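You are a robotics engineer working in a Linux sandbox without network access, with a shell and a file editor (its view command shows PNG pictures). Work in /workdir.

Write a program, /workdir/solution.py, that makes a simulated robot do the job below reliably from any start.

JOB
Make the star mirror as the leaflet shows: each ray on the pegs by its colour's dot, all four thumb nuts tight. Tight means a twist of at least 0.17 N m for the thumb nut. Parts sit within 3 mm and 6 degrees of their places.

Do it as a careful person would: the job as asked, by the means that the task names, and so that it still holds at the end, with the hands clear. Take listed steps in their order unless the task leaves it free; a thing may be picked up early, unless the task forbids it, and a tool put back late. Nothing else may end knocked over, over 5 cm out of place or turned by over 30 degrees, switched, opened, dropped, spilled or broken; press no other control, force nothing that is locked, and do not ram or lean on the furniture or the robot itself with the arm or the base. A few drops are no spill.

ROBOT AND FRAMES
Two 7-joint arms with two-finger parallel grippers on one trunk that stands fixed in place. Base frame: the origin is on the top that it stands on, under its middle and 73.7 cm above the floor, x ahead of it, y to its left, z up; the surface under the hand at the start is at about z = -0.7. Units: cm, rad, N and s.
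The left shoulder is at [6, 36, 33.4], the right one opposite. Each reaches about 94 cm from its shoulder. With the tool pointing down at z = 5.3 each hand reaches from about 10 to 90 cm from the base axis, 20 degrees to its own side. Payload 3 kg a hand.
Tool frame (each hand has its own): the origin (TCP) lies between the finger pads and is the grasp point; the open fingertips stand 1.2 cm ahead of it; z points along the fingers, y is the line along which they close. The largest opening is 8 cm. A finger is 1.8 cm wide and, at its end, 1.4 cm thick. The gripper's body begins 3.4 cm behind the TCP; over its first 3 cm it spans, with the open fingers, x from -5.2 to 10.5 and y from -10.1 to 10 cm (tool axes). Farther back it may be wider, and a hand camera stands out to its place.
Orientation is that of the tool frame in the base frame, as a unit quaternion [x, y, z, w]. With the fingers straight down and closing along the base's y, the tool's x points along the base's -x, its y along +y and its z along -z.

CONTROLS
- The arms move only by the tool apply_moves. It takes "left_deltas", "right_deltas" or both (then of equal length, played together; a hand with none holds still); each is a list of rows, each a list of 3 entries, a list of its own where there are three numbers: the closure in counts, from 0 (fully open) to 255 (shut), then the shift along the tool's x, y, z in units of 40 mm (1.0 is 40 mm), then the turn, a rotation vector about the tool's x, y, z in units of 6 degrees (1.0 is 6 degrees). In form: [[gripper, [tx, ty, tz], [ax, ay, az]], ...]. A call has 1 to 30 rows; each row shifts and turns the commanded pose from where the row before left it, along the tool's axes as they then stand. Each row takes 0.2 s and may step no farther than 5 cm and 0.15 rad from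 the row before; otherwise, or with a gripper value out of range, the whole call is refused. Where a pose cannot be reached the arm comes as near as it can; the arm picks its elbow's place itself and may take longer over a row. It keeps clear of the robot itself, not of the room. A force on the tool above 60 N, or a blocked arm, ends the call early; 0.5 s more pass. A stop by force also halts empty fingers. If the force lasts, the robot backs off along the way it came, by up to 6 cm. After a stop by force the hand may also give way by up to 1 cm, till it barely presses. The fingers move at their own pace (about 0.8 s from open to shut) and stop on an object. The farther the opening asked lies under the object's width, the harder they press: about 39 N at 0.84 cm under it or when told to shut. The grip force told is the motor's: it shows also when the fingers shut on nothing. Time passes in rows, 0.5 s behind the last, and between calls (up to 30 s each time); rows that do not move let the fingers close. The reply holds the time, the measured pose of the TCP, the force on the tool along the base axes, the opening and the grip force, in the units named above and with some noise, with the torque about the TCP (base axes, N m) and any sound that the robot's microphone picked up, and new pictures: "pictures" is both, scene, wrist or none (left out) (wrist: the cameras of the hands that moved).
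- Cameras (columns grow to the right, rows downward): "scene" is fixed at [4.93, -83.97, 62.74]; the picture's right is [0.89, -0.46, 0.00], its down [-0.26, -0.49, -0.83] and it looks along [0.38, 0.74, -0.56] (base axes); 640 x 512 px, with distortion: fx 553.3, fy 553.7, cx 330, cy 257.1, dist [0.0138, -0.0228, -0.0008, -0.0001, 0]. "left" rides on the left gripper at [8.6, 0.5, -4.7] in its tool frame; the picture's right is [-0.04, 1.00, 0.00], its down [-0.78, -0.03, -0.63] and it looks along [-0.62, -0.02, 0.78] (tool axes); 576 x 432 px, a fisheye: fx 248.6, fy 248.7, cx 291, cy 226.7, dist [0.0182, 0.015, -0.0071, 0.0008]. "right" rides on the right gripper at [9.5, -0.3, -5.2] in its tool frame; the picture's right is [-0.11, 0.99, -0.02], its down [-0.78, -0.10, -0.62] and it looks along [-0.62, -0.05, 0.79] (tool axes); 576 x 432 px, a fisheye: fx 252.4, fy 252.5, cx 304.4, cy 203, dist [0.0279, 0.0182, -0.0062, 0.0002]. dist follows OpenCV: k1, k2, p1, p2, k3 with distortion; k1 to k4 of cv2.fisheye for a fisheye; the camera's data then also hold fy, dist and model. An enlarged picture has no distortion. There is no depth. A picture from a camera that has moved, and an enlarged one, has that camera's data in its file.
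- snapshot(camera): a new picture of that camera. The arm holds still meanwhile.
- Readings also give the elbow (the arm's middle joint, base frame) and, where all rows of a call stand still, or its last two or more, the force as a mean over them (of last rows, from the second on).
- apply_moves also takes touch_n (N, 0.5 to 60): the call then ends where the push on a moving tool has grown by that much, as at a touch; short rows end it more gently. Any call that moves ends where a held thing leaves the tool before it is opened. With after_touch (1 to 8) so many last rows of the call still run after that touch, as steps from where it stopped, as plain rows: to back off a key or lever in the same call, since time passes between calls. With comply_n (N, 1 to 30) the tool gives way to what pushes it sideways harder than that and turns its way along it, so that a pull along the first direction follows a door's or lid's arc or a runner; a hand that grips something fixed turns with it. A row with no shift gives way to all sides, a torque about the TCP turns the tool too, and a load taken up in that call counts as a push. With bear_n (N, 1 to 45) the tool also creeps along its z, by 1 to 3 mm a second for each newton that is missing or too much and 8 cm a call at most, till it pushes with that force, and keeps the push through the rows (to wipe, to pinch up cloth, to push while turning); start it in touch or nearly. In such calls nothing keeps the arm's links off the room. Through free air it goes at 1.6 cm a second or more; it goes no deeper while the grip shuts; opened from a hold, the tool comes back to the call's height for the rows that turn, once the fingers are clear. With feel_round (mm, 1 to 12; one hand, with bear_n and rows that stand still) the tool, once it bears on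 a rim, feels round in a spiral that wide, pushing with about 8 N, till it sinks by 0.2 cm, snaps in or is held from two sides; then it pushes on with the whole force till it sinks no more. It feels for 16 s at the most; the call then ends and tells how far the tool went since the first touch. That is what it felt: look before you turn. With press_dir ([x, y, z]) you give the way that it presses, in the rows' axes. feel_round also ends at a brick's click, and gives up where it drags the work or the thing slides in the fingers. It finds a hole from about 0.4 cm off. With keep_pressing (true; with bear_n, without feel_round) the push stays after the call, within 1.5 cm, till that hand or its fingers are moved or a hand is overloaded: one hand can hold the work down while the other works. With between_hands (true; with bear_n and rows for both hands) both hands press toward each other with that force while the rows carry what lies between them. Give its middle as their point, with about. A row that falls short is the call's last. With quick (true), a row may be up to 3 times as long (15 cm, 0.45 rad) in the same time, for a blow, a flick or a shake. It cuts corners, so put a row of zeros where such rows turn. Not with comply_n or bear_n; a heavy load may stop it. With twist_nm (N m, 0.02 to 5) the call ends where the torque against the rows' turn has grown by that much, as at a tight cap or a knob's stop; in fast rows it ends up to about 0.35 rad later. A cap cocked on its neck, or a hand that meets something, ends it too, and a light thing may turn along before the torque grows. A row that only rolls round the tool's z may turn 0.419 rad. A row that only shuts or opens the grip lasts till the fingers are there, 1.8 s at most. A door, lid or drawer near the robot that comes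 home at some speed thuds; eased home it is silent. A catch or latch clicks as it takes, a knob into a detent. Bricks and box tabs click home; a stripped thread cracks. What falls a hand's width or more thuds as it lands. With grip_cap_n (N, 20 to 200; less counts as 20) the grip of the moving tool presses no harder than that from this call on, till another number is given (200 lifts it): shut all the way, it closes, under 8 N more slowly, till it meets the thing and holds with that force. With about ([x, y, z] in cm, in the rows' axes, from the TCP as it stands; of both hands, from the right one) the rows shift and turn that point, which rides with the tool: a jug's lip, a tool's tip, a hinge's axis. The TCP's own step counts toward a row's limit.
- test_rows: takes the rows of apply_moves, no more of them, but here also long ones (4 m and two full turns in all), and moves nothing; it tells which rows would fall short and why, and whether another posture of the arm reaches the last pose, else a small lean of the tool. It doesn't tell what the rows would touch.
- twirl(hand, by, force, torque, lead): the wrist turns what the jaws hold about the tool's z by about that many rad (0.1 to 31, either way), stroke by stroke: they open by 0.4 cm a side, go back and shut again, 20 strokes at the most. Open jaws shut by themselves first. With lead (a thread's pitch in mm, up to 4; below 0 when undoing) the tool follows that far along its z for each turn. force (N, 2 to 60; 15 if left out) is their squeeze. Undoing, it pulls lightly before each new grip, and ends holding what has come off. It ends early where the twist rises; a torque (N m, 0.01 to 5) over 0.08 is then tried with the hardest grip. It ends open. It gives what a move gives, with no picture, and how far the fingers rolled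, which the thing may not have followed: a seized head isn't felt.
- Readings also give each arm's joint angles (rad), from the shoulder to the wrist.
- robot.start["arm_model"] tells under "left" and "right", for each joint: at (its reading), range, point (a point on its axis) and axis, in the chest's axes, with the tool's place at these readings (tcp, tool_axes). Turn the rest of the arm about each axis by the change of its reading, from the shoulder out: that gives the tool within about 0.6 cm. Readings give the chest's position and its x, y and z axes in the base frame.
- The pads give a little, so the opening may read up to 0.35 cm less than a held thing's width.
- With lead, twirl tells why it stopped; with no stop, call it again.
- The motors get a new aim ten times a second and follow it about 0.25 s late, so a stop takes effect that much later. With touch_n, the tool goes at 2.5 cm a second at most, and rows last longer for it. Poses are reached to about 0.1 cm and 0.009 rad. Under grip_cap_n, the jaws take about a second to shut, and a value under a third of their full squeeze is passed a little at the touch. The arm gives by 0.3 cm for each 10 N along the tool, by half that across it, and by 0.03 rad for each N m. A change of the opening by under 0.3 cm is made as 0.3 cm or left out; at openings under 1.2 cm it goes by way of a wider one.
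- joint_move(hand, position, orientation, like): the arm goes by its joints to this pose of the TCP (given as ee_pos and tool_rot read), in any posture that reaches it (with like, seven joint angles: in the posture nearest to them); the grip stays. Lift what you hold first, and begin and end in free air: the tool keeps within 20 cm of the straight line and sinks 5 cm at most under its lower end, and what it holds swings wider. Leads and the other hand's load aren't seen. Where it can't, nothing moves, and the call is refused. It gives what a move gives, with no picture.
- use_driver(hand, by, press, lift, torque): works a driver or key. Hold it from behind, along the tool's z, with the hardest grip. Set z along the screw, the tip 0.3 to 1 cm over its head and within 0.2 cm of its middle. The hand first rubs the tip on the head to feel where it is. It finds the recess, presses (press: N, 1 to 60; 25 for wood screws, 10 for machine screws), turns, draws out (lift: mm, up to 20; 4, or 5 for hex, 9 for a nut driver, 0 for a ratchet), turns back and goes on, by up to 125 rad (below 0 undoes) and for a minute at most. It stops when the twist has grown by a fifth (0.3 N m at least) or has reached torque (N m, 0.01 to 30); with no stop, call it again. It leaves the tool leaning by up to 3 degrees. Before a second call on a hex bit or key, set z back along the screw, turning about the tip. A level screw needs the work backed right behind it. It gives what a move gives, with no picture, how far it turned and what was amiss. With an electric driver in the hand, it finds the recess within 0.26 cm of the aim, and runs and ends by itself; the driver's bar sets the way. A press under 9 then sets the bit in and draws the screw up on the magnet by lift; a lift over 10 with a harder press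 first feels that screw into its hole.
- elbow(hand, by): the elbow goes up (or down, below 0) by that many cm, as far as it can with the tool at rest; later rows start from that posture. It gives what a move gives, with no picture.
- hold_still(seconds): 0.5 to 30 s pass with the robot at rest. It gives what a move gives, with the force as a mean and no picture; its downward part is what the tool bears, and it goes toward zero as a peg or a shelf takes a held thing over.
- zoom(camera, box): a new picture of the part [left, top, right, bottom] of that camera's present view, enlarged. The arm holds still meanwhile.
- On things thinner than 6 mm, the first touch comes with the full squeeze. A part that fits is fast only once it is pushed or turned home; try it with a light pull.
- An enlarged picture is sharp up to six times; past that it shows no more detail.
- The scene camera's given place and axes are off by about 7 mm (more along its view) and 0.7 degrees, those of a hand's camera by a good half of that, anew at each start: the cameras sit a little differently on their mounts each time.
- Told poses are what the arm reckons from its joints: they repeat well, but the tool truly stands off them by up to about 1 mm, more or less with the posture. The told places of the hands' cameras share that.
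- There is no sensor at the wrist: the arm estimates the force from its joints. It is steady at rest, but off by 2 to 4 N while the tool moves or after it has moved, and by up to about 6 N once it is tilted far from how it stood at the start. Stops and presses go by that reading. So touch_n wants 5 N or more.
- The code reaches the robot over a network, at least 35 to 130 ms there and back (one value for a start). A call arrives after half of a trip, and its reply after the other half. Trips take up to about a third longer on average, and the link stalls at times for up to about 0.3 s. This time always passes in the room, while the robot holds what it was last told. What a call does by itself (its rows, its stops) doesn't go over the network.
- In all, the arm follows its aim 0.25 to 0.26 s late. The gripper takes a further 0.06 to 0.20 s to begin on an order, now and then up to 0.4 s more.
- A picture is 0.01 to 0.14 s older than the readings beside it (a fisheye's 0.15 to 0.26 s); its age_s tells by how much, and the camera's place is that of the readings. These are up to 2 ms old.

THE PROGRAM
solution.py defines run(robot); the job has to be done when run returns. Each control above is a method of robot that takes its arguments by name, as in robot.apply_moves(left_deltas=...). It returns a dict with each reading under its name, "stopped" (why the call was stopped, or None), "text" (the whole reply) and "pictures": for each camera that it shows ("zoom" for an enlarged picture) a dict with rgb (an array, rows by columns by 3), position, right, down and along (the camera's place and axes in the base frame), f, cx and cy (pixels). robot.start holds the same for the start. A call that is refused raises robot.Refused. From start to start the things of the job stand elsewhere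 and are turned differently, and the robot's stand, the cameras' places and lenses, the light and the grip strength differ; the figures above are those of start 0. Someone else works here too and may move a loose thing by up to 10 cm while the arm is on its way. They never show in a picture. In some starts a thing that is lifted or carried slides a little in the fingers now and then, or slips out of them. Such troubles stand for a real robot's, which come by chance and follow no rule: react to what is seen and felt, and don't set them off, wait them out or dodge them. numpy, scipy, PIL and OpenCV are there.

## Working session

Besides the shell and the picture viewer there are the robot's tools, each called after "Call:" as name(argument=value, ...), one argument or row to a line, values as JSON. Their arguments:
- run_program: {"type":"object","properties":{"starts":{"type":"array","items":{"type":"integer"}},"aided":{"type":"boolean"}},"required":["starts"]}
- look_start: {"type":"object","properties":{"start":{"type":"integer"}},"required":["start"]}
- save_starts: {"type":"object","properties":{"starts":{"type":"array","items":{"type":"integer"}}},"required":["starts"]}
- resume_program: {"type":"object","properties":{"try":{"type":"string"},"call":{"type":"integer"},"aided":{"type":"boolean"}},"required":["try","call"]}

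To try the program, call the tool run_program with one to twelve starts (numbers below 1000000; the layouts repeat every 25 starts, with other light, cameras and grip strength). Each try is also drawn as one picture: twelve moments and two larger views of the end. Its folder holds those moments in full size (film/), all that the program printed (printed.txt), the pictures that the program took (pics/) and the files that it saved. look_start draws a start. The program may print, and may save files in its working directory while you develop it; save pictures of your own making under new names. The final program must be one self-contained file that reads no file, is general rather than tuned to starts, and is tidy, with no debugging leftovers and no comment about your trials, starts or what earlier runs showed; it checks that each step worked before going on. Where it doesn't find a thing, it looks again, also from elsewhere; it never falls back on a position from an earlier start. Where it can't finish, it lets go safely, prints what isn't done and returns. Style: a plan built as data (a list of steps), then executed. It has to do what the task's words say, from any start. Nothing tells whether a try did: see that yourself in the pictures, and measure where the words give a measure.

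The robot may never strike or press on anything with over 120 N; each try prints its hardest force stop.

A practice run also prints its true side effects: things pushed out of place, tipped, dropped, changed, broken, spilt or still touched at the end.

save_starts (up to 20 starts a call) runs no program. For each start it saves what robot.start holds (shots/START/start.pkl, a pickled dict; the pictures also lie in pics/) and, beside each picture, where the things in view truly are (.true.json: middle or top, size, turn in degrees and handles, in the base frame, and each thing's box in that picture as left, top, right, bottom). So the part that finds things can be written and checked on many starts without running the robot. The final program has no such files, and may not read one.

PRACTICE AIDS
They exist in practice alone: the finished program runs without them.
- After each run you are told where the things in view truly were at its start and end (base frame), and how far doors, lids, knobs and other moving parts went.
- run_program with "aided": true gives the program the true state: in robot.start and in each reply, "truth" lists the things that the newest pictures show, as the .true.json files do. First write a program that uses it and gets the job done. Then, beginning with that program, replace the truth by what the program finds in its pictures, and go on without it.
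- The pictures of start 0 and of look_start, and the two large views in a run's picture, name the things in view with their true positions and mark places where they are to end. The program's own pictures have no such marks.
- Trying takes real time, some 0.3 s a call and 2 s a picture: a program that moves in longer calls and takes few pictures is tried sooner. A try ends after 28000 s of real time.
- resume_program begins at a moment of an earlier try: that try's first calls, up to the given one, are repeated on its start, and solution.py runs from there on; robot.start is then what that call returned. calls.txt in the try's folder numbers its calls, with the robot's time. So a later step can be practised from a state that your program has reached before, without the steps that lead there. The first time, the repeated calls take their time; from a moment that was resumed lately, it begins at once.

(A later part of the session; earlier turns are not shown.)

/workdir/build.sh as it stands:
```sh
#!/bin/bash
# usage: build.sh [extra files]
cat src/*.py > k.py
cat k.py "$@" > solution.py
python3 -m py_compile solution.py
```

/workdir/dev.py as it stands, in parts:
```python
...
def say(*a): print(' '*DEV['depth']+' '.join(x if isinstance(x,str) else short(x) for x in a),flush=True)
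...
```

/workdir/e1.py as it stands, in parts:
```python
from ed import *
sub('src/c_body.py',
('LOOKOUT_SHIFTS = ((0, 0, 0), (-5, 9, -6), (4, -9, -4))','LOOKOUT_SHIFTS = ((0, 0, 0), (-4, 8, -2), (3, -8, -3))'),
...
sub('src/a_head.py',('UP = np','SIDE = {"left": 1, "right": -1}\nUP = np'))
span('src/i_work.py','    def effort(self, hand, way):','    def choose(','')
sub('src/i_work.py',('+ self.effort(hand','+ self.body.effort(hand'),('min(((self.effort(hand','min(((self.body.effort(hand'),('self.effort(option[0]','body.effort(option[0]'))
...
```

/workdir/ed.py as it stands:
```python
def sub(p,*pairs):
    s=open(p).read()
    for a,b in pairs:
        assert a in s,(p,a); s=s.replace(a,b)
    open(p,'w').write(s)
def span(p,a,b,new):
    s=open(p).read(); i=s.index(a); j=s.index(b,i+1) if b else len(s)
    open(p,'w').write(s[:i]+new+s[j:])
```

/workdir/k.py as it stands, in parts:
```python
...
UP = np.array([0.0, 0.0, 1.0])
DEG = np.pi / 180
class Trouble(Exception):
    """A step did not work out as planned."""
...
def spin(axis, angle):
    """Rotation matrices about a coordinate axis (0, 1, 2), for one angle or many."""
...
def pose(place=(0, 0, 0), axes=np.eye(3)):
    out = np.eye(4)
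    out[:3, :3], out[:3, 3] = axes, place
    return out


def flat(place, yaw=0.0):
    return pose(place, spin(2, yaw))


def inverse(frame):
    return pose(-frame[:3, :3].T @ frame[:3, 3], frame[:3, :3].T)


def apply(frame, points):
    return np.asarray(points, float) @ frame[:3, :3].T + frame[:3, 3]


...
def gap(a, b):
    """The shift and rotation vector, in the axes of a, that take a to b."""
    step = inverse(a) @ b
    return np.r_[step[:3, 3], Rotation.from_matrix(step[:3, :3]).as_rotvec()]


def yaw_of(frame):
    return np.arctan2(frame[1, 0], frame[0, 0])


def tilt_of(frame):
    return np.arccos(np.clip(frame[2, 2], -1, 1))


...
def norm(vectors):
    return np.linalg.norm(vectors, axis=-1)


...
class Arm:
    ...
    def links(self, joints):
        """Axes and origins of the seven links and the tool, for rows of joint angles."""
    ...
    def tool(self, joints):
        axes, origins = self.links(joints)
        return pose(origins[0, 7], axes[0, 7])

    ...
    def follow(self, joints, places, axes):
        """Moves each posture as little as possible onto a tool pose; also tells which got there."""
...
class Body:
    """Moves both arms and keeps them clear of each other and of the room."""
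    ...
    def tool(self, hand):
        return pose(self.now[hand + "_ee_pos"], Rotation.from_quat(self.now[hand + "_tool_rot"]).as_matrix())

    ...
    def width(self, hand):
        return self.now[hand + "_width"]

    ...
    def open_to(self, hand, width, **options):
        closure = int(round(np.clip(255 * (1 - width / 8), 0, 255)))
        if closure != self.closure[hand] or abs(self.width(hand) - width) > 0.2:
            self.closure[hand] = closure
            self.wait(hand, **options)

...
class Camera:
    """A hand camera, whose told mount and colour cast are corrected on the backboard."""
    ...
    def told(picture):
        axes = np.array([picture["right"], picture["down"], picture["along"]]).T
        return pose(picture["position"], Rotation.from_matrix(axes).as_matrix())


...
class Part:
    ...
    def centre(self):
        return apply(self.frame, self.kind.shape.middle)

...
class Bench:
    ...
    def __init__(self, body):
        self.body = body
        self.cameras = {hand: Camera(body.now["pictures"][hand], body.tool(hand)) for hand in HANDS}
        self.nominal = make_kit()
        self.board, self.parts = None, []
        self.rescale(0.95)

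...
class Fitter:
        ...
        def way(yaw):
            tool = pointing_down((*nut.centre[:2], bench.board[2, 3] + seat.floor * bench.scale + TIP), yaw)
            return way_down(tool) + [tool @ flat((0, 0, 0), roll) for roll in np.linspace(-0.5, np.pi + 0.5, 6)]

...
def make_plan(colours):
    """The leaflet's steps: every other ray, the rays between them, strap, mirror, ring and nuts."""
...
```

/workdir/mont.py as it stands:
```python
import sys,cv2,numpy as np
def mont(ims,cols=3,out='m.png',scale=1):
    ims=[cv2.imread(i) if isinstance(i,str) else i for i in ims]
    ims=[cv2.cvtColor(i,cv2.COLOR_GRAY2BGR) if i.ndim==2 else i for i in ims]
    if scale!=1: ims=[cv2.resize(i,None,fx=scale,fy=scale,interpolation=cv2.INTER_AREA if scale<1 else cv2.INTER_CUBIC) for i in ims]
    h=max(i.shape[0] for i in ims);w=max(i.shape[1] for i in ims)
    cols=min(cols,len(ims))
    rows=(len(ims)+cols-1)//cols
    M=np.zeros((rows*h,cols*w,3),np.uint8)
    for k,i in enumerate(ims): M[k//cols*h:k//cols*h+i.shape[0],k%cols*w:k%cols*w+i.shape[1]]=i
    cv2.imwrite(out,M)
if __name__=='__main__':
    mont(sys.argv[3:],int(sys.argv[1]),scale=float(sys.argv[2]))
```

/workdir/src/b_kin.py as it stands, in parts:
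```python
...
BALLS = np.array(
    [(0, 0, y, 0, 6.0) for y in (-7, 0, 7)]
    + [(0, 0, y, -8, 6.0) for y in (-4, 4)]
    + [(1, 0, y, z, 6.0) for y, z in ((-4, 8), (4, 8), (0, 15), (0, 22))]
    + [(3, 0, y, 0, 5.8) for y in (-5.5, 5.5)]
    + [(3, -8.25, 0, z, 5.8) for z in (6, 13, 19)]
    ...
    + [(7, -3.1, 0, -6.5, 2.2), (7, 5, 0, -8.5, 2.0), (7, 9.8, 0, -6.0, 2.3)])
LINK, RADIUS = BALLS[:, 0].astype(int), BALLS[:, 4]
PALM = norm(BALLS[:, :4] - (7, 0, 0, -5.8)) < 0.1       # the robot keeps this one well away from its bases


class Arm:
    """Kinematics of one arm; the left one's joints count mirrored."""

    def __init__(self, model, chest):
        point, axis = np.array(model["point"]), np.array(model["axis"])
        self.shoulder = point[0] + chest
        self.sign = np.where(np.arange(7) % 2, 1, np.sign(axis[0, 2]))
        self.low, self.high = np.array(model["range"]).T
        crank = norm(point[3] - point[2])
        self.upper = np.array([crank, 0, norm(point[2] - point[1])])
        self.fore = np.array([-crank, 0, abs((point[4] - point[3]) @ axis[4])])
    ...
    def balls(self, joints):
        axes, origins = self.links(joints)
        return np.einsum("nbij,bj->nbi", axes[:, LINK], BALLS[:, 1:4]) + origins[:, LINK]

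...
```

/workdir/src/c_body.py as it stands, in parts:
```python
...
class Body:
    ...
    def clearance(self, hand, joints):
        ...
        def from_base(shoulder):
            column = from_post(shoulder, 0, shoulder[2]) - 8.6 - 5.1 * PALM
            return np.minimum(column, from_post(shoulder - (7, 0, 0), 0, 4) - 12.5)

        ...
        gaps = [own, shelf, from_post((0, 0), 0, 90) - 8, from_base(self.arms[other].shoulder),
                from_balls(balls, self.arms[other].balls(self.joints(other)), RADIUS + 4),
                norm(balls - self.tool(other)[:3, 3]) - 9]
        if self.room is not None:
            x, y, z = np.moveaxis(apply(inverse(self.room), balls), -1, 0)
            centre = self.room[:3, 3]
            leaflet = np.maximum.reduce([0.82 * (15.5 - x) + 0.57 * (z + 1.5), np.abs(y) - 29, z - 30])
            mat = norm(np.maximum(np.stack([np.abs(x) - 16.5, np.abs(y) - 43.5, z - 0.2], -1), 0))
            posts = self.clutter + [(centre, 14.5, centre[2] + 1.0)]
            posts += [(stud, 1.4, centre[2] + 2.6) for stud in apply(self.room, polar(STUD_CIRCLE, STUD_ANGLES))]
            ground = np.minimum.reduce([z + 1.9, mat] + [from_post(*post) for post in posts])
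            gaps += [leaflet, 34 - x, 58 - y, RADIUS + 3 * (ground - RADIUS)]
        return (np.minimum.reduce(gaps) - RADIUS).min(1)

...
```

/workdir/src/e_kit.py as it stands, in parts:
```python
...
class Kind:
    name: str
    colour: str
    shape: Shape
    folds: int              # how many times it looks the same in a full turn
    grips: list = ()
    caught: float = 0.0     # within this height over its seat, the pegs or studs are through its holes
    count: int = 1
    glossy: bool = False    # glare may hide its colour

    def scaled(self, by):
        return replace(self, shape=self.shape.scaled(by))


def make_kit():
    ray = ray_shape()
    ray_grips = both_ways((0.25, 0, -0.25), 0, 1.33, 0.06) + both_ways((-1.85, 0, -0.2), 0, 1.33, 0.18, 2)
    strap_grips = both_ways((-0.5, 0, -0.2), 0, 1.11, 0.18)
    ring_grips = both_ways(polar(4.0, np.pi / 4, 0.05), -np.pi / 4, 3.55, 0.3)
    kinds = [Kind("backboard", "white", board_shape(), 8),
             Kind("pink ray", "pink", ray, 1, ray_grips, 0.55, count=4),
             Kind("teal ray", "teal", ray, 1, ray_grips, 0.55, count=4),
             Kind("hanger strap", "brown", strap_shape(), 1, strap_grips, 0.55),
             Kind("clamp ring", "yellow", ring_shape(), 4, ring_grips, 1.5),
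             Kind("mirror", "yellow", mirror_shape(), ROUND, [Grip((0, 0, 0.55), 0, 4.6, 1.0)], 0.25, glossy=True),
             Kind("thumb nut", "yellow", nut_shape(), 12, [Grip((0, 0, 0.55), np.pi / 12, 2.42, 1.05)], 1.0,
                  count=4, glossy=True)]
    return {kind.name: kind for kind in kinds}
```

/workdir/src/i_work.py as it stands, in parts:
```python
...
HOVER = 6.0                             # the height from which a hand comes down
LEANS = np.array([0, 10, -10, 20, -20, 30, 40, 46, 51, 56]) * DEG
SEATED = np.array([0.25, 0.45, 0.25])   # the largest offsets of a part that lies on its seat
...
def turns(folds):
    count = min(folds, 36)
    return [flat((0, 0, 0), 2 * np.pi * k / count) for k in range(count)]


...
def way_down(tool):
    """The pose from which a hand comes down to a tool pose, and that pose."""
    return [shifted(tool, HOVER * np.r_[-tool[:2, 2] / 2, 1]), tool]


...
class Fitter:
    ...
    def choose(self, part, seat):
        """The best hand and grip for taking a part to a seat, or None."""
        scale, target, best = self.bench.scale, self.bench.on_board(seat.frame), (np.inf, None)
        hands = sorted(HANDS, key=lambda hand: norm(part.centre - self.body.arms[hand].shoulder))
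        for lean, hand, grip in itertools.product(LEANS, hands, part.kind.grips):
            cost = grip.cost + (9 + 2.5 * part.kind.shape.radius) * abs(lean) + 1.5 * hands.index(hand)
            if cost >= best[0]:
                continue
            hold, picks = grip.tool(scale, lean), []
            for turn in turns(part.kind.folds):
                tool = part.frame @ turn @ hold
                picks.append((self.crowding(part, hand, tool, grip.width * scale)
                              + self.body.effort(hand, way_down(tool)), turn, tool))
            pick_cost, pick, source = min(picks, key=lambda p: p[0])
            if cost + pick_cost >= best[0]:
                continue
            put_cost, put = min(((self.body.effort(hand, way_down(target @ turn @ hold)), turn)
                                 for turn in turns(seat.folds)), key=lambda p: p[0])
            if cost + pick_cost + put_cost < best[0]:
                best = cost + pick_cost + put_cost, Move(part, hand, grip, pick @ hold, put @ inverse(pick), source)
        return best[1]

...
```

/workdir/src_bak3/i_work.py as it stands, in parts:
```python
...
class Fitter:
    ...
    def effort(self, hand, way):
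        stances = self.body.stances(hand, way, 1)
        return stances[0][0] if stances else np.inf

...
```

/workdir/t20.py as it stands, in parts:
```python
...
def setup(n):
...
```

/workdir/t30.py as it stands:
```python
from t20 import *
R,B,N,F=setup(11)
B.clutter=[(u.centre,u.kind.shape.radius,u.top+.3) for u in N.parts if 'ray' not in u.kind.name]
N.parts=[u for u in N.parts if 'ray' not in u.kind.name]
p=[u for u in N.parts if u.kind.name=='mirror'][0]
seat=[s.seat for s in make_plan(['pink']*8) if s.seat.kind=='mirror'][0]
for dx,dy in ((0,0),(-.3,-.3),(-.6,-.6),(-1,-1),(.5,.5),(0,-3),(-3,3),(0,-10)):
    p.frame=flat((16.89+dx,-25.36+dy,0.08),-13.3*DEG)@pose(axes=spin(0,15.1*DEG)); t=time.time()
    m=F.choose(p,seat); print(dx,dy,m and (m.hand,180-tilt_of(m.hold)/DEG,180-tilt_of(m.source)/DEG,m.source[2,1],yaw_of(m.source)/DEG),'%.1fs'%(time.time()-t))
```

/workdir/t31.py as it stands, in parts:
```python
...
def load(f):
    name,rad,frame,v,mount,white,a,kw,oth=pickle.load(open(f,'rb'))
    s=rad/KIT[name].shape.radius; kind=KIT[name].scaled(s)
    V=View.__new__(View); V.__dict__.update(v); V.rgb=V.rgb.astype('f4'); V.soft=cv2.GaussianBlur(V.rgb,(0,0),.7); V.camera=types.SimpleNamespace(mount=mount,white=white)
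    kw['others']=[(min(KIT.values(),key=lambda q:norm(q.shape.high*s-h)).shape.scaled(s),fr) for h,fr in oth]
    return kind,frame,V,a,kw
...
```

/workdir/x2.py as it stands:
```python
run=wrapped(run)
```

Call:
run_program(
  starts=[111],
)

```text
start 111: the program ran to its end; ended at 247 s after 257 calls; force stops 0; side effects: none; picture: runs/031_start111/film.png
truly, at the start (base frame, cm): forked ray middle [38.0, 41.9, 1.1], turned 161.0 degrees; forked ray middle [49.6, 30.4, 1.1], turned -10.0 degrees; forked ray middle [27.3, -2.9, 1.1], turned 178.0 degrees; forked ray middle [35.6, 34.2, 1.1], turned -9.0 degrees; forked ray middle [39.1, -14.5, 1.1], turned 160.0 degrees; forked ray middle [51.2, 38.5, 1.1], turned 161.0 degrees; forked ray middle [41.1, -5.4, 1.1], turned -20.0 degrees; forked ray middle [25.3, -11.1, 1.1], turned 3.0 degrees; hanger strap middle [54.7, 48.3, 1.1], turned -125.0 degrees; round mirror middle [16.8, -25.5, 0.7], turned 173.0 degrees; clamp ring middle [36.8, -23.3, 1.2], turned 71.0 degrees; thumb nut middle [31.2, 47.6, 0.7], turned -125.0 degrees; thumb nut middle [35.3, 61.3, -0.1], turned -20.0 degrees; thumb nut middle [44.3, 45.0, 0.7], turned 13.0 degrees; thumb nut middle [45.4, 54.2, 0.7], turned 100.0 degrees; leaflet middle [65.3, 1.3, 13.4], turned -104.0 degrees
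truly, at the end (base frame, cm): forked ray middle [38.0, 41.9, 1.1], turned 161.0 degrees; forked ray middle [49.6, 30.4, 1.1], turned -10.0 degrees; forked ray middle [27.3, -2.9, 1.1], turned 178.0 degrees; forked ray middle [35.6, 34.2, 1.1], turned -9.0 degrees; forked ray middle [39.1, -14.5, 1.1], turned 160.0 degrees; forked ray middle [51.2, 38.5, 1.1], turned 161.0 degrees; forked ray middle [41.1, -5.4, 1.1], turned -20.0 degrees; forked ray middle [25.3, -11.1, 1.1], turned 3.0 degrees; hanger strap middle [54.7, 48.3, 1.1], turned -125.0 degrees; round mirror middle [16.8, -25.5, 0.7], turned 173.0 degrees; clamp ring middle [36.8, -23.3, 1.2], turned 71.0 degrees; thumb nut middle [31.2, 47.6, 0.7], turned -125.0 degrees; thumb nut middle [35.3, 61.3, -0.1], turned -20.0 degrees; thumb nut middle [44.3, 45.0, 0.7], turned 13.0 degrees; thumb nut middle [45.4, 54.2, 0.7], turned 100.0 degrees
```

```bash
cd /workdir && grep -v "ODD\|none" runs/031_start111/log.txt | head -5 | cut -c1-460; cat > t34.py <<'E'
from t20 import *
import re
R,B,N,F=setup(11); base=B.arms['right'].shoulder
for h,lean,yaw,z,r,q,qo,marks,t in pickle.load(open(sys.argv[1]+'/probe.pkl','rb')):
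    m=re.search(r'row (\d+): ([^;)]*)',t)
    if not m: print(h[0],lean,yaw,z,'free to',r-8.4); continue
    k=int(m[1]); T=marks[k]; qq=q
    for P in marks[1:k+1]: qq=B.arms[h].follow(qq,P[:3,3],P[:3,:3])[0]
    d=lambda p:norm((apply(T,p)-base)[:2]); w=B.arms[h].links(qq)[1][0,5]
    print(h[0],lean,yaw,z,'k',k,'r %.1f (model %d)'%(r-.3*(k-1),r-4),m[2][-18:],'palm %.1f end %.1f cam %.1f wrist %.1f q4 %.2f'%(d((0,0,-5.8)),min(d((0,8,-5.8)),d((0,-8,-5.8))),d((9.8,0,-6)),norm((w-base)[:2]),qq[0,3]))
E
python3 t34.py runs/031_start111
```

```text
left -25 -180 7 19.00 left hand would fall short: row 18, 19, 20, 21, 22, 23, 24, 25, 26, 27, 28, 29 (row 18: the arm would meet the robot's body; short by 0.3 cm and 0.0 rad; no clear posture reaches the last pose from here)
left -25 -180 2 19.00 left hand would fall short: row 18, 19, 20, 21, 22, 23, 24, 25, 26, 27, 28, 29 (row 18: the arm would meet the robot's body; short by 0.4 cm and 0.0 rad; no clear posture reaches the last pose from here)
left -25 -150 7 18.00 every row is in reach
left -25 -150 2 18.00 left hand would fall short: row 18, 19, 20, 21, 22, 23, 24, 25, 26, 27, 28, 29 (row 18: the arm would meet the robot's body; short by 0.6 cm and 0.0 rad; no clear posture reaches the last pose from here)
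left -25 -120 7 18.00 every row is in reach
l -25 -180 7 k 18 r 13.9 (model 15) t the robot's body palm 15.7 end 12.5 cam 23.5 wrist 23.4 q4 1.79
l -25 -180 2 k 18 r 13.9 (model 15) t the robot's body palm 15.7 end 12.5 cam 23.5 wrist 23.2 q4 1.76
l -25 -150 7 free to 9.6
l -25 -150 2 k 18 r 12.9 (model 14) t the robot's body palm 15.3 end 15.7 cam 24.1 wrist 23.5 q4 1.91
l -25 -120 7 free to 9.6
l -25 -120 2 k 17 r 13.2 (model 14) t the robot's body palm 15.5 end 15.7 cam 24.4 wrist 24.4 q4 2.02
l -25 -90 7 k 17 r 14.2 (model 15) t the robot's body palm 16.0 end 12.5 cam 23.6 wrist 29.3 q4 2.11
l -25 -90 2 k 17 r 14.2 (model 15) t the robot's body palm 16.0 end 12.5 cam 23.6 wrist 29.3 q4 2.05
l -25 -60 7 free to 13.6
l -25 -60 2 k 11 r 19.0 (model 18) t the robot's body palm 19.7 end 12.6 cam 24.4 wrist 30.3 q4 2.02
l -25 -30 7 free to 15.6
l -25 -30 2 k 10 r 21.3 (model 20) t the robot's body palm 20.7 end 12.9 cam 21.2 wrist 28.7 q4 2.06
l -25 60 7 free to 20.6
l -25 60 2 k 23 r 22.4 (model 25) t the robot's body palm 20.0 end 19.1 cam 11.8 wrist 21.1 q4 1.69
l -25 90 7 k 21 r 21.0 (model 23) t the robot's body palm 19.4 end 14.0 cam 15.4 wrist 20.5 q4 1.63
l -25 90 2 k 18 r 21.9 (model 23) t the robot's body palm 20.3 end 14.9 cam 16.2 wrist 21.5 q4 1.62
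l -25 120 7 free to 16.6
l -25 120 2 k 16 r 20.5 (model 21) t the robot's body palm 20.0 end 12.1 cam 20.9 wrist 23.0 q4 1.60
l -25 150 7 free to 13.6
l -25 150 2 k 11 r 19.0 (model 18) t the robot's body palm 19.8 end 12.8 cam 24.7 wrist 25.0 q4 1.68
l 0 -180 7 k 15 r 16.8 (model 17) t the robot's body palm 16.8 end 12.6 cam 24.8 wrist 23.6 q4 1.95
l 0 -180 2 k 13 r 17.4 (model 17) t the robot's body palm 17.4 end 13.2 cam 25.4 wrist 24.3 q4 1.93
l 0 -150 7 free to 12.6
l 0 -150 2 k 20 r 15.3 (model 17) t the robot's body palm 15.3 end 15.4 cam 24.9 wrist 22.3 q4 1.88
l 0 -120 7 k 19 r 15.6 (model 17) t the robot's body palm 15.6 end 15.4 cam 25.1 wrist 22.6 q4 1.92
l 0 -120 2 k 19 r 15.6 (model 17) t the robot's body palm 15.6 end 15.4 cam 25.1 wrist 22.6 q4 1.89
l 0 -90 7 k 16 r 16.5 (model 17) t the robot's body palm 16.5 end 12.1 cam 24.3 wrist 23.4 q4 1.94
l 0 -90 2 k 16 r 16.5 (model 17) t the robot's body palm 16.5 end 12.1 cam 24.3 wrist 23.5 q4 1.91
l 0 -60 7 free to 14.6
l 0 -60 2 k 11 r 20.0 (model 19) t the robot's body palm 20.0 end 12.4 cam 24.3 wrist 26.2 q4 1.99
l 0 -30 7 k 11 r 20.0 (model 19) t the robot's body palm 20.0 end 12.5 cam 19.7 wrist 25.9 q4 2.02
l 0 -30 2 k 11 r 20.0 (model 19) t the robot's body palm 20.0 end 12.5 cam 19.7 wrist 26.0 q4 1.99
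l 0 0 7 k 17 r 16.2 (model 17) t the robot's body palm 16.2 end 12.1 cam 11.4 wrist 23.1 q4 1.94
l 0 0 2 k 17 r 16.2 (model 17) t the robot's body palm 16.2 end 12.1 cam 11.4 wrist 23.1 q4 1.91
l 0 30 7 free to 16.6
l 0 30 2 k 15 r 20.8 (model 21) t the robot's body palm 20.8 end 20.4 cam 11.5 wrist 26.7 q4 2.01
l 0 60 7 k 12 r 20.7 (model 20) t the robot's body palm 20.7 end 20.0 cam 11.6 wrist 28.9 q4 1.97
l 0 60 2 k 12 r 20.7 (model 20) t the robot's body palm 20.7 end 20.0 cam 11.6 wrist 29.0 q4 1.93
l 0 90 7 k 14 r 17.1 (model 17) t the robot's body palm 17.1 end 12.6 cam 12.5 wrist 24.0 q4 1.96
l 0 90 2 k 12 r 17.7 (model 17) t the robot's body palm 17.7 end 13.2 cam 13.0 wrist 24.7 q4 1.94
l 0 120 7 free to 14.6
l 0 120 2 k 11 r 20.0 (model 19) t the robot's body palm 20.0 end 12.4 cam 20.0 wrist 26.5 q4 1.99
l 0 150 7 k 11 r 20.0 (model 19) t the robot's body palm 20.0 end 12.5 cam 24.6 wrist 26.1 q4 2.02
l 0 150 2 k 11 r 20.0 (model 19) t the robot's body palm 20.0 end 12.5 cam 24.6 wrist 26.2 q4 1.99
l 25 -180 7 k 25 r 20.8 (model 24) t the robot's body palm 19.1 end 14.1 cam 25.7 wrist 24.3 q4 2.02
l 25 -180 2 k 22 r 21.7 (model 24) t the robot's body palm 20.0 end 14.9 cam 26.6 wrist 25.0 q4 1.99
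l 25 -120 7 free to 20.6
l 25 -120 2 free to 20.6
l 25 -90 7 k 23 r 20.4 (model 23) t the robot's body palm 18.8 end 13.5 cam 25.2 wrist 20.0 q4 1.61
l 25 -90 2 k 23 r 20.4 (model 23) t the robot's body palm 18.8 end 13.5 cam 25.2 wrist 20.1 q4 1.58
l 25 -60 7 free to 16.6
l 25 -60 2 k 14 r 21.1 (model 21) t the robot's body palm 20.6 end 12.7 cam 23.4 wrist 23.3 q4 1.62
l 25 -30 7 free to 13.6
l 25 -30 2 k 12 r 18.7 (model 18) t the robot's body palm 19.5 end 12.5 cam 18.0 wrist 24.6 q4 1.68
l 25 0 7 k 18 r 13.9 (model 15) t the robot's body palm 15.7 end 12.5 cam 10.3 wrist 23.1 q4 1.79
l 25 0 2 k 14 r 15.1 (model 15) t the robot's body palm 16.9 end 13.5 cam 11.4 wrist 24.0 q4 1.78
l 25 30 7 free to 12.6
l 25 30 2 k 14 r 17.1 (model 17) t the robot's body palm 19.5 end 19.4 cam 11.0 wrist 26.2 q4 1.97
l 25 60 7 free to 12.6
l 25 60 2 k 14 r 17.1 (model 17) t the robot's body palm 19.4 end 19.2 cam 11.1 wrist 25.6 q4 2.06
l 25 90 7 k 17 r 14.2 (model 15) t the robot's body palm 16.0 end 12.5 cam 10.8 wrist 29.4 q4 2.09
l 25 90 2 k 15 r 14.8 (model 15) t the robot's body palm 16.6 end 13.0 cam 11.3 wrist 30.0 q4 2.04
l 25 120 7 free to 13.6
l 25 120 2 k 10 r 19.3 (model 18) t the robot's body palm 20.0 end 12.9 cam 18.8 wrist 25.4 q4 1.78
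l 25 150 7 free to 15.6
l 25 150 2 k 12 r 20.7 (model 20) t the robot's body palm 20.1 end 12.3 cam 23.2 wrist 28.2 q4 2.06
l 45 -90 7 k 14 r 23.1 (model 23) t the robot's body palm 20.4 end 14.7 cam 25.0 wrist 20.5 q4 1.16
l 45 -90 2 k 14 r 23.1 (model 23) t the robot's body palm 20.4 end 14.7 cam 25.0 wrist 20.3 q4 1.12
l 45 -60 7 free to 15.6
l 45 -60 2 k 11 r 21.0 (model 20) t the robot's body palm 20.4 end 12.4 cam 21.8 wrist 25.3 q4 1.09
l 45 -30 7 k 8 r 17.9 (model 16) t the robot's body palm 19.4 end 12.9 cam 17.3 wrist 27.4 q4 1.37
l 45 -30 2 k 8 r 17.9 (model 16) t the robot's body palm 19.4 end 12.9 cam 17.3 wrist 27.3 q4 1.33
l 45 0 7 free to 9.6
l 45 0 2 k 17 r 13.2 (model 14) t the robot's body palm 16.4 end 13.6 cam 11.4 wrist 25.2 q4 1.58
l 45 30 7 k 21 r 12.0 (model 14) t the robot's body palm 16.0 end 16.5 cam 9.4 wrist 24.6 q4 1.89
l 45 30 2 k 16 r 13.5 (model 14) t the robot's body palm 17.5 end 17.8 cam 10.9 wrist 25.5 q4 1.86
l 45 60 7 free to 9.6
l 45 60 2 k 16 r 13.5 (model 14) t the robot's body palm 17.5 end 17.6 cam 10.9 wrist 28.8 q4 2.11
l 45 90 7 k 11 r 14.0 (model 13) t the robot's body palm 17.1 end 14.0 cam 12.3 wrist 30.5 q4 1.97
l 45 90 2 k 14 r 13.1 (model 13) t the robot's body palm 16.2 end 13.3 cam 11.4 wrist 29.7 q4 1.90
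l 45 120 7 free to 12.6
l 45 120 2 k 11 r 18.0 (model 17) t the robot's body palm 19.4 end 12.7 cam 17.5 wrist 28.4 q4 2.06
l 45 150 7 k 12 r 20.7 (model 20) t the robot's body palm 19.9 end 12.0 cam 21.6 wrist 26.6 q4 2.14
l 45 150 2 k 12 r 20.7 (model 20) t the robot's body palm 19.9 end 12.0 cam 21.6 wrist 26.1 q4 2.08
r -25 -180 7 free to 18.6
r -25 -180 2 free to 18.6
r -25 -150 7 free to 17.6
r -25 -150 2 free to 17.6
r -25 -120 7 free to 17.6
r -25 -120 2 free to 17.6
r -25 -90 7 k 24 r 20.1 (model 23) t the robot's body palm 21.9 end 17.6 cam 29.2 wrist 19.4 q4 3.08
r -25 -90 2 free to 18.6
r -25 120 7 free to 16.6
r -25 120 2 k 14 r 21.1 (model 21) t the robot's body palm 20.6 end 12.7 cam 21.4 wrist 14.8 q4 3.06
r -25 150 7 free to 13.6
r -25 150 2 k 11 r 19.0 (model 18) t the robot's body palm 19.8 end 12.8 cam 24.7 wrist 29.1 q4 2.66
r 0 -180 7 k 23 r 16.4 (model 19) t the robot's body palm 16.4 end 12.3 cam 24.4 wrist 24.4 q4 2.92
r 0 -180 2 k 23 r 16.4 (model 19) t the robot's body palm 16.4 end 12.3 cam 24.4 wrist 21.4 q4 2.96
r 0 -150 7 free to 14.6
r 0 -150 2 k 26 r 15.5 (model 19) t the robot's body palm 15.5 end 15.6 cam 25.1 wrist 20.2 q4 2.99
r 0 -120 7 k 26 r 15.5 (model 19) t the robot's body palm 15.5 end 15.3 cam 25.0 wrist 23.5 q4 2.95
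r 0 -120 2 k 26 r 15.5 (model 19) t the robot's body palm 15.5 end 15.3 cam 25.0 wrist 20.4 q4 2.98
r 0 -90 7 k 21 r 17.0 (model 19) t the robot's body palm 17.0 end 12.5 cam 24.8 wrist 24.9 q4 2.91
r 0 -90 2 k 19 r 17.6 (model 19) t the robot's body palm 17.6 end 13.1 cam 25.4 wrist 22.3 q4 2.93
r 0 -60 7 free to 14.6
r 0 -60 2 k 10 r 20.3 (model 19) t the robot's body palm 20.3 end 12.7 cam 24.6 wrist 22.4 q4 2.93
r 0 -30 7 k 11 r 20.0 (model 19) t the robot's body palm 20.0 end 12.5 cam 19.7 wrist 27.0 q4 2.84
r 0 -30 2 k 11 r 20.0 (model 19) t the robot's body palm 20.0 end 12.5 cam 19.7 wrist 22.4 q4 2.93
r 0 0 7 k 22 r 16.7 (model 19) t the robot's body palm 16.7 end 12.5 cam 11.8 wrist 24.5 q4 2.92
r 0 0 2 k 20 r 17.3 (model 19) t the robot's body palm 17.3 end 13.1 cam 12.3 wrist 21.5 q4 2.95
r 0 30 7 free to 16.6
r 0 30 2 k 15 r 20.8 (model 21) t the robot's body palm 20.8 end 20.4 cam 11.5 wrist 13.6 q4 3.16
r 0 60 7 k 12 r 20.7 (model 20) t the robot's body palm 20.7 end 20.0 cam 11.6 wrist 26.9 q4 2.84
r 0 60 2 k 12 r 20.7 (model 20) t the robot's body palm 20.7 end 20.0 cam 11.6 wrist 13.7 q4 3.16
r 0 90 7 k 22 r 16.7 (model 19) t the robot's body palm 16.7 end 12.3 cam 12.1 wrist 23.1 q4 2.96
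r 0 90 2 k 22 r 16.7 (model 19) t the robot's body palm 16.7 end 12.3 cam 12.1 wrist 9.5 q4 3.25
r 0 120 7 free to 14.6
r 0 120 2 k 10 r 20.3 (model 19) t the robot's body palm 20.3 end 12.7 cam 20.3 wrist 22.6 q4 2.92
r 0 150 7 k 11 r 20.0 (model 19) t the robot's body palm 20.0 end 12.5 cam 24.6 wrist 27.5 q4 2.83
r 0 150 2 k 11 r 20.0 (model 19) t the robot's body palm 20.0 end 12.5 cam 24.6 wrist 23.8 q4 2.89
r 25 -150 7 k 26 r 21.5 (model 25) t the robot's body palm 19.1 end 18.6 cam 27.7 wrist 20.4 q4 3.05
r 25 -150 2 k 29 r 20.6 (model 25) t the robot's body palm 18.2 end 17.8 cam 26.8 wrist 19.9 q4 3.02
r 25 -60 7 free to 16.6
r 25 -60 2 k 16 r 20.5 (model 21) t the robot's body palm 20.0 end 12.1 cam 22.9 wrist 18.7 q4 2.94
r 25 -30 7 free to 13.6
r 25 -30 2 k 11 r 19.0 (model 18) t the robot's body palm 19.8 end 12.8 cam 18.3 wrist 29.5 q4 2.65
r 25 0 7 free to 18.6
r 25 0 2 free to 18.6
r 25 30 7 free to 17.6
r 25 30 2 free to 17.6
r 25 60 7 free to 17.6
r 25 60 2 free to 17.6
r 25 90 7 free to 18.6
r 25 90 2 free to 18.6
r 25 120 7 free to 20.6
r 25 120 2 free to 20.6
r 45 -60 7 free to 15.6
r 45 -60 2 k 12 r 20.7 (model 20) t the robot's body palm 20.1 end 12.1 cam 21.5 wrist 26.0 q4 2.62
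r 45 -30 7 k 25 r 17.8 (model 21) t the robot's body palm 19.3 end 12.8 cam 17.2 wrist 19.1 q4 3.07
r 45 -30 2 k 25 r 17.8 (model 21) t the robot's body palm 19.3 end 12.8 cam 17.2 wrist 19.0 q4 3.01
r 45 0 7 free to 12.6
r 45 0 2 k 27 r 13.2 (model 17) t the robot's body palm 16.4 end 13.6 cam 11.4 wrist 19.3 q4 3.01
r 45 30 7 k 24 r 12.1 (model 15) t the robot's body palm 16.1 end 16.6 cam 9.5 wrist 20.3 q4 3.04
r 45 30 2 k 19 r 13.6 (model 15) t the robot's body palm 17.6 end 17.9 cam 11.0 wrist 22.1 q4 2.94
r 45 60 7 free to 9.6
r 45 60 2 k 16 r 13.5 (model 14) t the robot's body palm 17.5 end 17.6 cam 10.9 wrist 21.6 q4 2.95
r 45 90 7 k 24 r 14.1 (model 17) t the robot's body palm 17.2 end 14.0 cam 12.4 wrist 20.6 q4 3.04
r 45 90 2 k 27 r 13.2 (model 17) t the robot's body palm 16.3 end 13.3 cam 11.5 wrist 19.6 q4 3.01
r 45 120 7 free to 17.6
r 45 120 2 k 27 r 18.2 (model 22) t the robot's body palm 19.6 end 12.8 cam 17.7 wrist 21.6 q4 2.95
```

```bash
cd /workdir && python3 - <<'E'
from ed import *
sub('src/b_kin.py',('''PALM = norm(BALLS[:, :4] - (7, 0, 0, -5.8)) < 0.1       # the robot keeps this one well away from its bases
''','''# The robot gives its bases a wider berth with the palm, the hand's two ends and the camera.
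BERTH = sum(more * (norm(BALLS[:, :4] - (7, *place)) < 0.1) for place, more in
            (((0, 0, -5.8), 4.9), ((0, 8, -5.8), 1.9), ((0, -8, -5.8), 1.9), ((9.8, 0, -6.0), 0.9)))
'''))
sub('src/c_body.py',('5.1 * PALM','BERTH'),('[(centre, 14.5, centre[2] + 1.0)]','[(centre, 14.5, centre[2] + 0.6), (centre, 9.6, centre[2] + 1.0)]'))
sub('src/i_work.py',('20, -20, 30,','20, -20, -25, 30,'))
E
./build.sh dev.py x2.py; python3 t30.py; python3 t20.py 0 0 0 1 2 3 4 5 6 7 8 9 10 11; cat t23.py; grep -h "choose thumb" runs/025_start75/log.txt runs/030_start80/log.txt| cut -c1-160;  grep -h -A3 "pick.*t56\|pick.*t51" runs/025_start75/log.txt | grep closed; ./lg.sh runs/030_start80 | sed -n '364,384p'
```

```text
0 0 ('left', np.float64(25.0), np.float64(11.910869775495229), np.float64(-0.08909778938294145), np.float64(58.30954695483028)) 3.8s
-0.3 -0.3 None 3.9s
-0.6 -0.6 None 3.9s
-1 -1 None 3.8s
0.5 0.5 ('left', np.float64(20.0), np.float64(4.900000000000034), np.float64(-4.7853901900900994e-17), np.float64(76.69999999999999)) 2.9s
0 -3 None 3.6s
-3 3 ('left', np.float64(25.0), np.float64(9.899999999999977), np.float64(-4.7853901900900994e-17), np.float64(76.69999999999999)) 3.5s
0 -10 None 3.0s
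5 high thumb nut left [19.9  38.1   0.61] [-0.6   0.35  0.72  2.76  2.62 -0.53  0.43] [ 0.88  0.23  0.03  2.43  0.06  0.83 -3.05] [ 2.    3.91 10.06  1.    0.   20.    1.72  0.08]
7 high thumb nut left [24.4  54.7   0.71] [-1.06 -0.03  0.3   2.89 -0.13  0.62 -0.13] [ 0.15 -0.03  0.41  2.82 -0.29  0.67 -0.33] [ 1.    1.2   9.77  0.    0.   20.    2.12  0.06]
8 high thumb nut left [17.3  55.3   0.83] [-1.09 -0.02 -0.01  2.87  0.13  0.8   0.07] [-0.34  0.06  0.62  2.69 -0.    0.92  0.07] [ 1.    0.76 10.08  0.    0.   30.    1.48  0.04]
8 high thumb nut left [16.7  62.2   0.83] [-1.23  0.01  0.09  2.83 -0.2   0.64 -0.17] [ 0.36 -0.1   0.21  2.89 -0.06  0.7  -0.13] [ 1.    1.59 10.02  0.    0.   20.    1.81  0.05]
10 high thumb nut left [14.9  60.7   0.81] [-1.25 -0.04 -0.04  2.9   0.24  0.61  0.19] [ 0.49 -0.11  0.04  2.91 -0.08  0.69 -0.09] [ 1.    1.74  9.98  0.    0.   20.    1.61  0.04]
178 moves len top flip flip lean tchoose troute
[1.07 1.81 8.93 0.21 0.03 1.74 0.54 0.07]
[[ 1.    1.56  8.6   0.    0.    0.    0.19  0.07]
 [ 1.    2.89 10.12  1.    0.   10.    1.55  0.09]
 [ 3.    5.17 14.41  1.    1.   30.    3.22  0.22]]
from t20 import *
n=int(sys.argv[1]); R,B,N,F=setup(n); seats=[s.seat for s in make_plan(['pink']*8) if s.action=='check']
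p=[p for p in N.parts if p.kind.name=='thumb nut'][0]; N.parts=[p]; rng=np.random.default_rng(0)
print('board',N.board[:3,3]); bs=(-75,-50,-25,0,25,50,75); print('   ',' '.join('%5d'%b for b in bs))
for r in (11.2,12,12.5,13,13.5,14,15,16):
    row=[]; t=time.time()
    for b in bs:
        c=np.array([6,36,0])+polar(r,b*DEG); x,y,_=apply(inverse(N.board),c); on=abs(x)<16.8*N.scale and abs(y)<44*N.scale
        p.frame=flat(c+UP*(N.board[2,3]-(.85 if on else 1.72)),rng.uniform(0,1)); m=F.choose(p,seats[-1-rng.integers(4)])
        row.append(('%s%3.0f'%(m.hand[0],np.arcsin(m.source[2,0])/DEG) if m else '  --')+' m'[int(on)])
    print(r,' '.join(row),'%.1fs'%((time.time()-t)/7))
  closed 2.11 33.70 [-1.   1.8  2.8] <10.23 24.85 1.30 y117.8 t56.0> [ 0.96  0.14 -0.04  0.07]
 offsets [ 0.01 0.27 -0.03]
fit thumb nut at 90 @932 #717
 survey [thumb nut] @932 #717
 choose thumb nut<19.89 38.04 0.37 y32.8 t0.0> thumb nut at 90 -> {right thumb nut<19.89 38.04 0.37 y32.8 t0.0> <0.02 -0.08 2.01 y105.0 t40.0>}
 pick {right thumb nut<19.89 38.04 0.37 y32.8 t0.0> <0.02 -0.08 2.01 y105.0 t40.0>} @936 #718
 locate #725 S0.91<19.85 38.01 0.06 y32.6 t0.4> d [-0.05 0. -0.31 0.42 0.09 -0.17] 0.1s
 locate #728 S0.92<19.82 38.02 0.05 y32.6 t0.1> d [-0.02 0.02 -0.01 0.07 0.1 -0.04] 0.1s
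 !! pick Trouble('a finger met something beside the thumb nut')
 !! fit Trouble('a finger met something beside the thumb nut')
Trouble: a finger met something beside the thumb nut
recover @954 #730
fit thumb nut at 90 @955 #731
 survey [thumb nut] @955 #731
 choose thumb nut<19.82 38.02 0.05 y32.6 t0.0> thumb nut at 90 -> {left thumb nut<19.82 38.02 0.05 y32.6 t0.0> <0.23 -0.06 2.00 y165.0 t46.0>}
 pick {left thumb nut<19.82 38.02 0.05 y32.6 t0.0> <0.23 -0.06 2.00 y165.0 t46.0>} @960 #733
 locate #737 S0.97<19.76 38.05 0.14 y32.7 t1.0> d [-0.04 0.06 0.09 0.6 0.75 0.18] 0.1s
 locate #740 S0.94<19.75 38.05 0.11 y32.6 t0.7> d [-0.01 0.01 -0.03 0.11 0.73 -0.09] 0.1s
 closed 2.21 63.00 [-0.4 -1.2 4.1] <19.98 38.07 2.08 y-162.3 t46.1> [ 0.42 -0.49 0.41 -0.23]
 insert {left thumb nut<19.76 38.05 0.11 y32.6 t0.0> <0.23 -0.06 2.00 y165.0 t46.0>} thumb nut at 90 @974 #744
 locate #746 S0.90<21.80 38.69 6.05 y32.7 t0.3> d [ 0.07 -0.05 -0.03 0.3 -0.24 -0.08] 0.1s
 board #749 0.99 [ 0.02 -0.03 0.01 -0.09] 
```

```bash
cd /workdir && python3 - <<'E'
from ed import *
span('src/b_kin.py','LINK, RADIUS =','\n\nclass Arm','''# Wider balls that the robot keeps off its own bases: on the palm, the hand's two ends and the camera.
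GUARDS = np.array([(7, 0, 0, -5.8, 7.3), (7, 0, 8, -5.8, 4.3), (7, 0, -8, -5.8, 4.3), (7, 9.8, 0, -6.9, 3.2)])
LINK, PLACE = np.r_[BALLS, GUARDS][:, 0].astype(int), np.r_[BALLS, GUARDS][:, 1:4]
RADIUS, BERTH = np.r_[BALLS, 0 * GUARDS][:, 4], np.r_[0 * BALLS, GUARDS][:, 4]
''')
sub('src/b_kin.py',('axes[:, LINK], BALLS[:, 1:4])','axes[:, LINK], PLACE)'))
sub('src/i_work.py',('-25, 30,','-25, 30, -32,'),
('''            put_cost, put = min(((self.body.effort(hand, way_down(target @ turn @ hold)), turn)
                                 for turn in turns(seat.folds)), key=lambda p: p[0])
''','''            puts = []
            for turn, tilt in itertools.product(turns(seat.folds), {0, -lean * part.kind.tipping}):
                turn = turn @ pose(abs(tilt) * part.kind.shape.radius * UP, spin(1, tilt))
                puts.append((10 * abs(tilt) + self.body.effort(hand, way_down(target @ turn @ hold)), turn))
            put_cost, put = min(puts, key=lambda p: p[0])
'''))
sub('src/e_kit.py',('''may hide its colour
''','''may hide its colour
    tipping: float = 0.0    # it may be set down on its rim, tilted by this share of the hand's lean
'''),('''0, 4.6, 1.0)], 0.25, glossy=True),''','''0, 4.6, 1.0)], 0.25,
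                  glossy=True, tipping=0.25),'''))
E
./build.sh dev.py x2.py; python3 t30.py; python3 t23.py 0; cat > t35.py <<'E'
from t20 import *
R,B,N,F=setup(0); seats=[s.seat for s in make_plan(['pink']*8) if s.action=='check']
p=[p for p in N.parts if p.kind.name=='thumb nut'][0]; N.parts=[p]
for d in (0,.15,.3,.45):
  for yaw in (0,10,20):
    p.frame=flat((10.0,25.3+d,-.7),yaw*DEG); m=F.choose(p,seats[-1]); print(d,yaw,m and (m.hand,180-tilt_of(m.hold)/DEG,yaw_of(m.source)/DEG))
E
python3 t35.py
```

```text
0 0 ('left', np.float64(25.0), np.float64(11.910869775495229), np.float64(-0.08909778938294145), np.float64(58.30954695483028)) 4.0s
-0.3 -0.3 ('left', np.float64(32.0), np.float64(17.308562173988804), np.float64(-0.04523613319981499), np.float64(67.83690392609577)) 4.2s
-0.6 -0.6 ('right', np.float64(55.999999999999986), np.float64(41.18629626818844), np.float64(0.04523613319981501), np.float64(-110.69998991982291)) 4.3s
-1 -1 None 3.9s
0.5 0.5 ('left', np.float64(20.0), np.float64(4.900000000000034), np.float64(-4.7853901900900994e-17), np.float64(76.69999999999999)) 3.2s
0 -3 None 3.7s
-3 3 ('left', np.float64(25.0), np.float64(9.899999999999977), np.float64(-4.7853901900900994e-17), np.float64(76.69999999999999)) 3.9s
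0 -10 None 2.9s
board [36.74 -3.77  1.  ]
      -75   -50   -25     0    25    50    75
11.2   --  l 56    --    --    --    --    --  1.0s
12 l 56  l 56    --    --    --    --    --  1.0s
12.5 l 51  l 51    --    --  l 56    --    --  1.1s
13 l 51  l 51    --    --  l 56    --    --  1.2s
13.5 r-25  l 46    --    --    --    --    --  1.1s
14 r-25  r-20  r-20  l-20    --    --    --  1.1s
15 r-20  r-20  r-20m l-10  l-20    --    --  1.2s
16 r-20  r-10  r-10m l-10  l-10    --    --  1.2s
0 0 ('left', np.float64(55.999999999999986), np.float64(135.0))
0 10 ('left', np.float64(55.999999999999986), np.float64(115.0))
0 20 ('left', np.float64(55.999999999999986), np.float64(124.99999999999999))
0.15 0 ('left', np.float64(55.999999999999986), np.float64(135.0))
0.15 10 ('left', np.float64(55.999999999999986), np.float64(115.0))
0.15 20 ('left', np.float64(55.999999999999986), np.float64(124.99999999999999))
0.3 0 ('left', np.float64(55.999999999999986), np.float64(135.0))
0.3 10 ('left', np.float64(55.999999999999986), np.float64(115.0))
0.3 20 ('left', np.float64(55.999999999999986), np.float64(124.99999999999999))
0.45 0 None
0.45 10 None
0.45 20 None
```

```bash
cd /workdir && python3 - <<'E'
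import glob,re,json
import numpy as np
for f in sorted(glob.glob('runs/0[1-3]*/log.txt')):
    ins=False;n=0;out=[]
    for l in open(f):
        w=l.split()
        if not w: continue
        d=len(l)-len(l.lstrip())
        if w[0]=='insert': ins=True; dep=d; n+=1; continue
        if ins and d<=dep: ins=False
        m=re.search(r'locate #(\d+) ([a-z ]+) <.*-> S([\d.]+).* d \[(.*)\]',l)
        if ins and m:
            v=np.array(m[4].split(),float)
            if np.linalg.norm(v[:3])>.22 or np.abs(v[3:]).max()>4: out.append('#%s %s S%s %s'%(m[1],m[2].split()[-1],m[3],v.round(1).tolist()))
    if n>5: print(f[5:-8],n,*out[:4])
import pickle
for n in (0,1,4,7,8,11):
    p=pickle.load(open(f'shots/{n}/start.pkl','rb'))['pictures']['scene']; print(n,p['position'])
E
python3 - <<'E'
from t20 import *
from mont import mont
ims=[]
for n in (0,8,11):
    R,B,N,F=setup(n); p=R.start['pictures']['scene']; S=3
    X,Y=np.meshgrid(np.arange(60,-60,-1/S),np.arange(110,-70,-1/S),indexing='ij')
    P=apply(inverse(Camera.told(p)),apply(N.board,np.stack([X,Y,0*X-1.7],-1)))
    uv=P[...,:2]/P[...,2:]*p['f']+(p['cx'],p['cy'])
    out=cv2.remap(p['rgb'][...,::-1].copy(),uv.astype('f4'),None,1)
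    for y in range(-60,110,20):
        cv2.putText(out,str(y),((110-y)*S,10),0,.35,(0,255,255))
        for x in range(-40,60,20): cv2.circle(out,((110-y)*S,(60-x)*S),1,(255,0,0),-1)
    ims.append(out)
mont(ims,2,scale=1)
E
```

```text
012_start29 12 #388 nut S0.89 [-0.0, -0.0, 0.2, -0.2, -0.6, 9.3]
015_start27 20
015_start30 11
015_start50 10
016_start27 18
016_start30 13 #298 ray S0.89 [-0.3, -0.0, -0.0, 0.2, 1.3, 0.0] #354 mirror S0.83 [0.0, 0.1, -0.3, 0.8, -0.4, 0.0]
016_start35 13
016_start50 15
025_start31 15 #545 nut S0.89 [-0.0, 0.0, -0.3, 0.2, 0.2, 0.1]
025_start57 15
025_start61 9
025_start75 15
029_start53 15 #446 nut S0.80 [0.0, 0.0, -0.3, 0.3, 0.1, 0.4]
029_start54 16 #254 ray S0.82 [0.0, 0.0, -0.3, 0.1, 0.1, -0.1]
029_start58 15 #624 nut S0.91 [-0.1, -0.1, -0.0, 1.4, 1.3, 8.5] #743 nut S0.91 [0.0, 0.0, -0.1, -0.7, -0.2, -9.0] #866 nut S0.92 [-0.0, -0.0, -0.1, -0.2, 0.2, -9.2]
029_start59 15
029_start60 15 #466 nut S0.91 [-0.0, 0.1, -0.3, 0.1, -0.1, 0.2]
030_start111 9 #165 ray S0.84 [-0.3, 0.0, -0.0, 0.8, 1.9, 0.0] #223 ray S0.83 [-0.2, -0.0, -0.0, 0.5, 1.6, -0.3]
030_start76 15 #437 nut S0.89 [-0.0, 0.0, -0.2, 0.2, 0.3, 0.2] #558 nut S0.86 [-0.1, 0.0, -0.3, -0.1, -0.2, 0.7]
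030_start77 15
030_start80 15 #221 ray S0.83 [-0.3, -0.0, -0.1, -0.4, 1.3, 0.2] #432 nut S0.89 [0.0, -0.0, 0.0, 0.4, -0.3, 9.6] #583 nut S0.83 [0.0, 0.0, -0.0, -0.3, -1.3, -9.4] #888 nut S0.93 [-0.0, -0.0, -0.0, -0.4, -0.7, -9.2]
030_start82 15 #217 ray S0.84 [0.1, -0.0, -0.4, 0.1, -0.0, -0.3]
0 [  4.93 -83.97  62.74]
1 [  4.13  -0.64 107.77]
4 [-9.02  0.32 88.86]
7 [ 17.87 -76.    33.57]
8 [-16.52  30.56 145.62]
11 [-34.88 -28.79  72.54]
```

View /workdir/m.png

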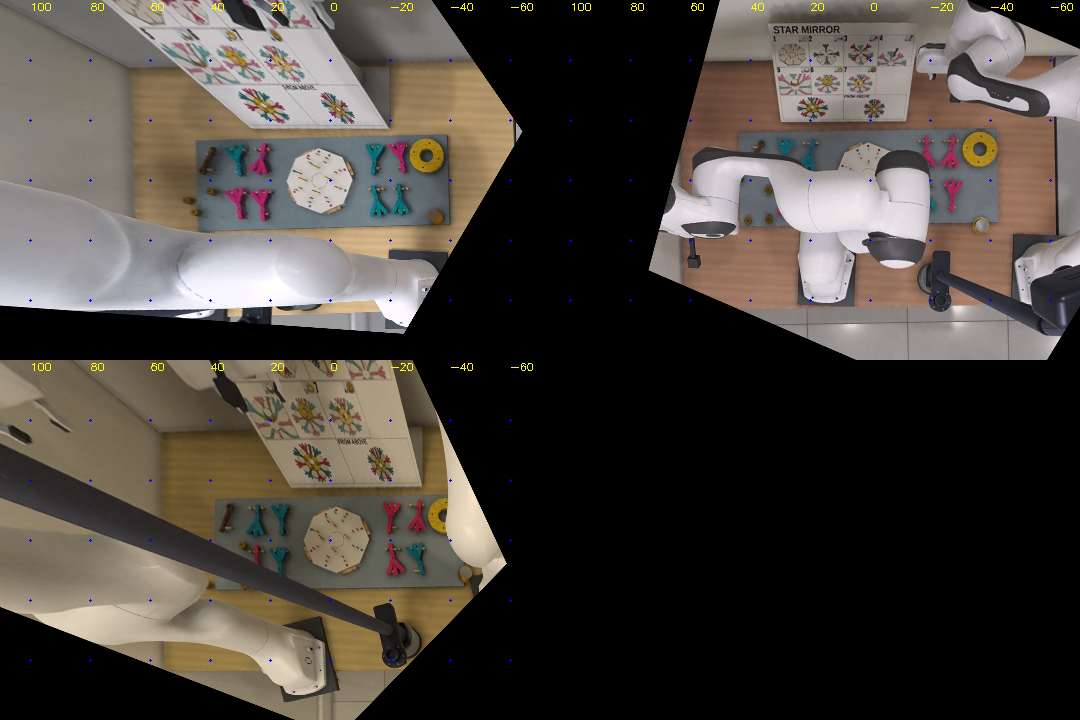

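```bash
cd /workdir && cat > x6.py <<'E'
_travel=Body.travel
DROP=dict(seen=set(),P=dict(ray=.3,strap=.5,mirror=.4,ring=.5,nut=.35))
def travel(self,hand,way):
    f=sys._getframe(1)
    if f.f_code.co_name=='insert':
        seat=f.f_locals['seat']; rng=DROP.setdefault('rng',np.random.default_rng(int(self.robot.start['left_ee_pos'][2]*100)))
        if id(seat) not in DROP['seen']:
            DROP['seen'].add(id(seat)); u,s=rng.random(),rng.choice([0,.3,.5,.7,1])
            if u<DROP['P'][seat.kind.split()[-1]]:
                a=self.tool(hand); g=gap(a,way[0])
                if s:
                    try: _travel(self,hand,[way[0] if s==1 else pose(a[:3,3]+s*(way[0][:3,3]-a[:3,3]),way[0][:3,:3])])
                    except Trouble: pass
                say('ODD DROP',seat,s,self.tool(hand))
                self.open_to(hand,self.width(hand)+.8); self.open_to(hand,0); raise Trouble('the held thing left the tool')
    return _travel(self,hand,way)
Body.travel=travel
E
./build.sh dev.py x6.py x2.py
```

```text
(no output)
```

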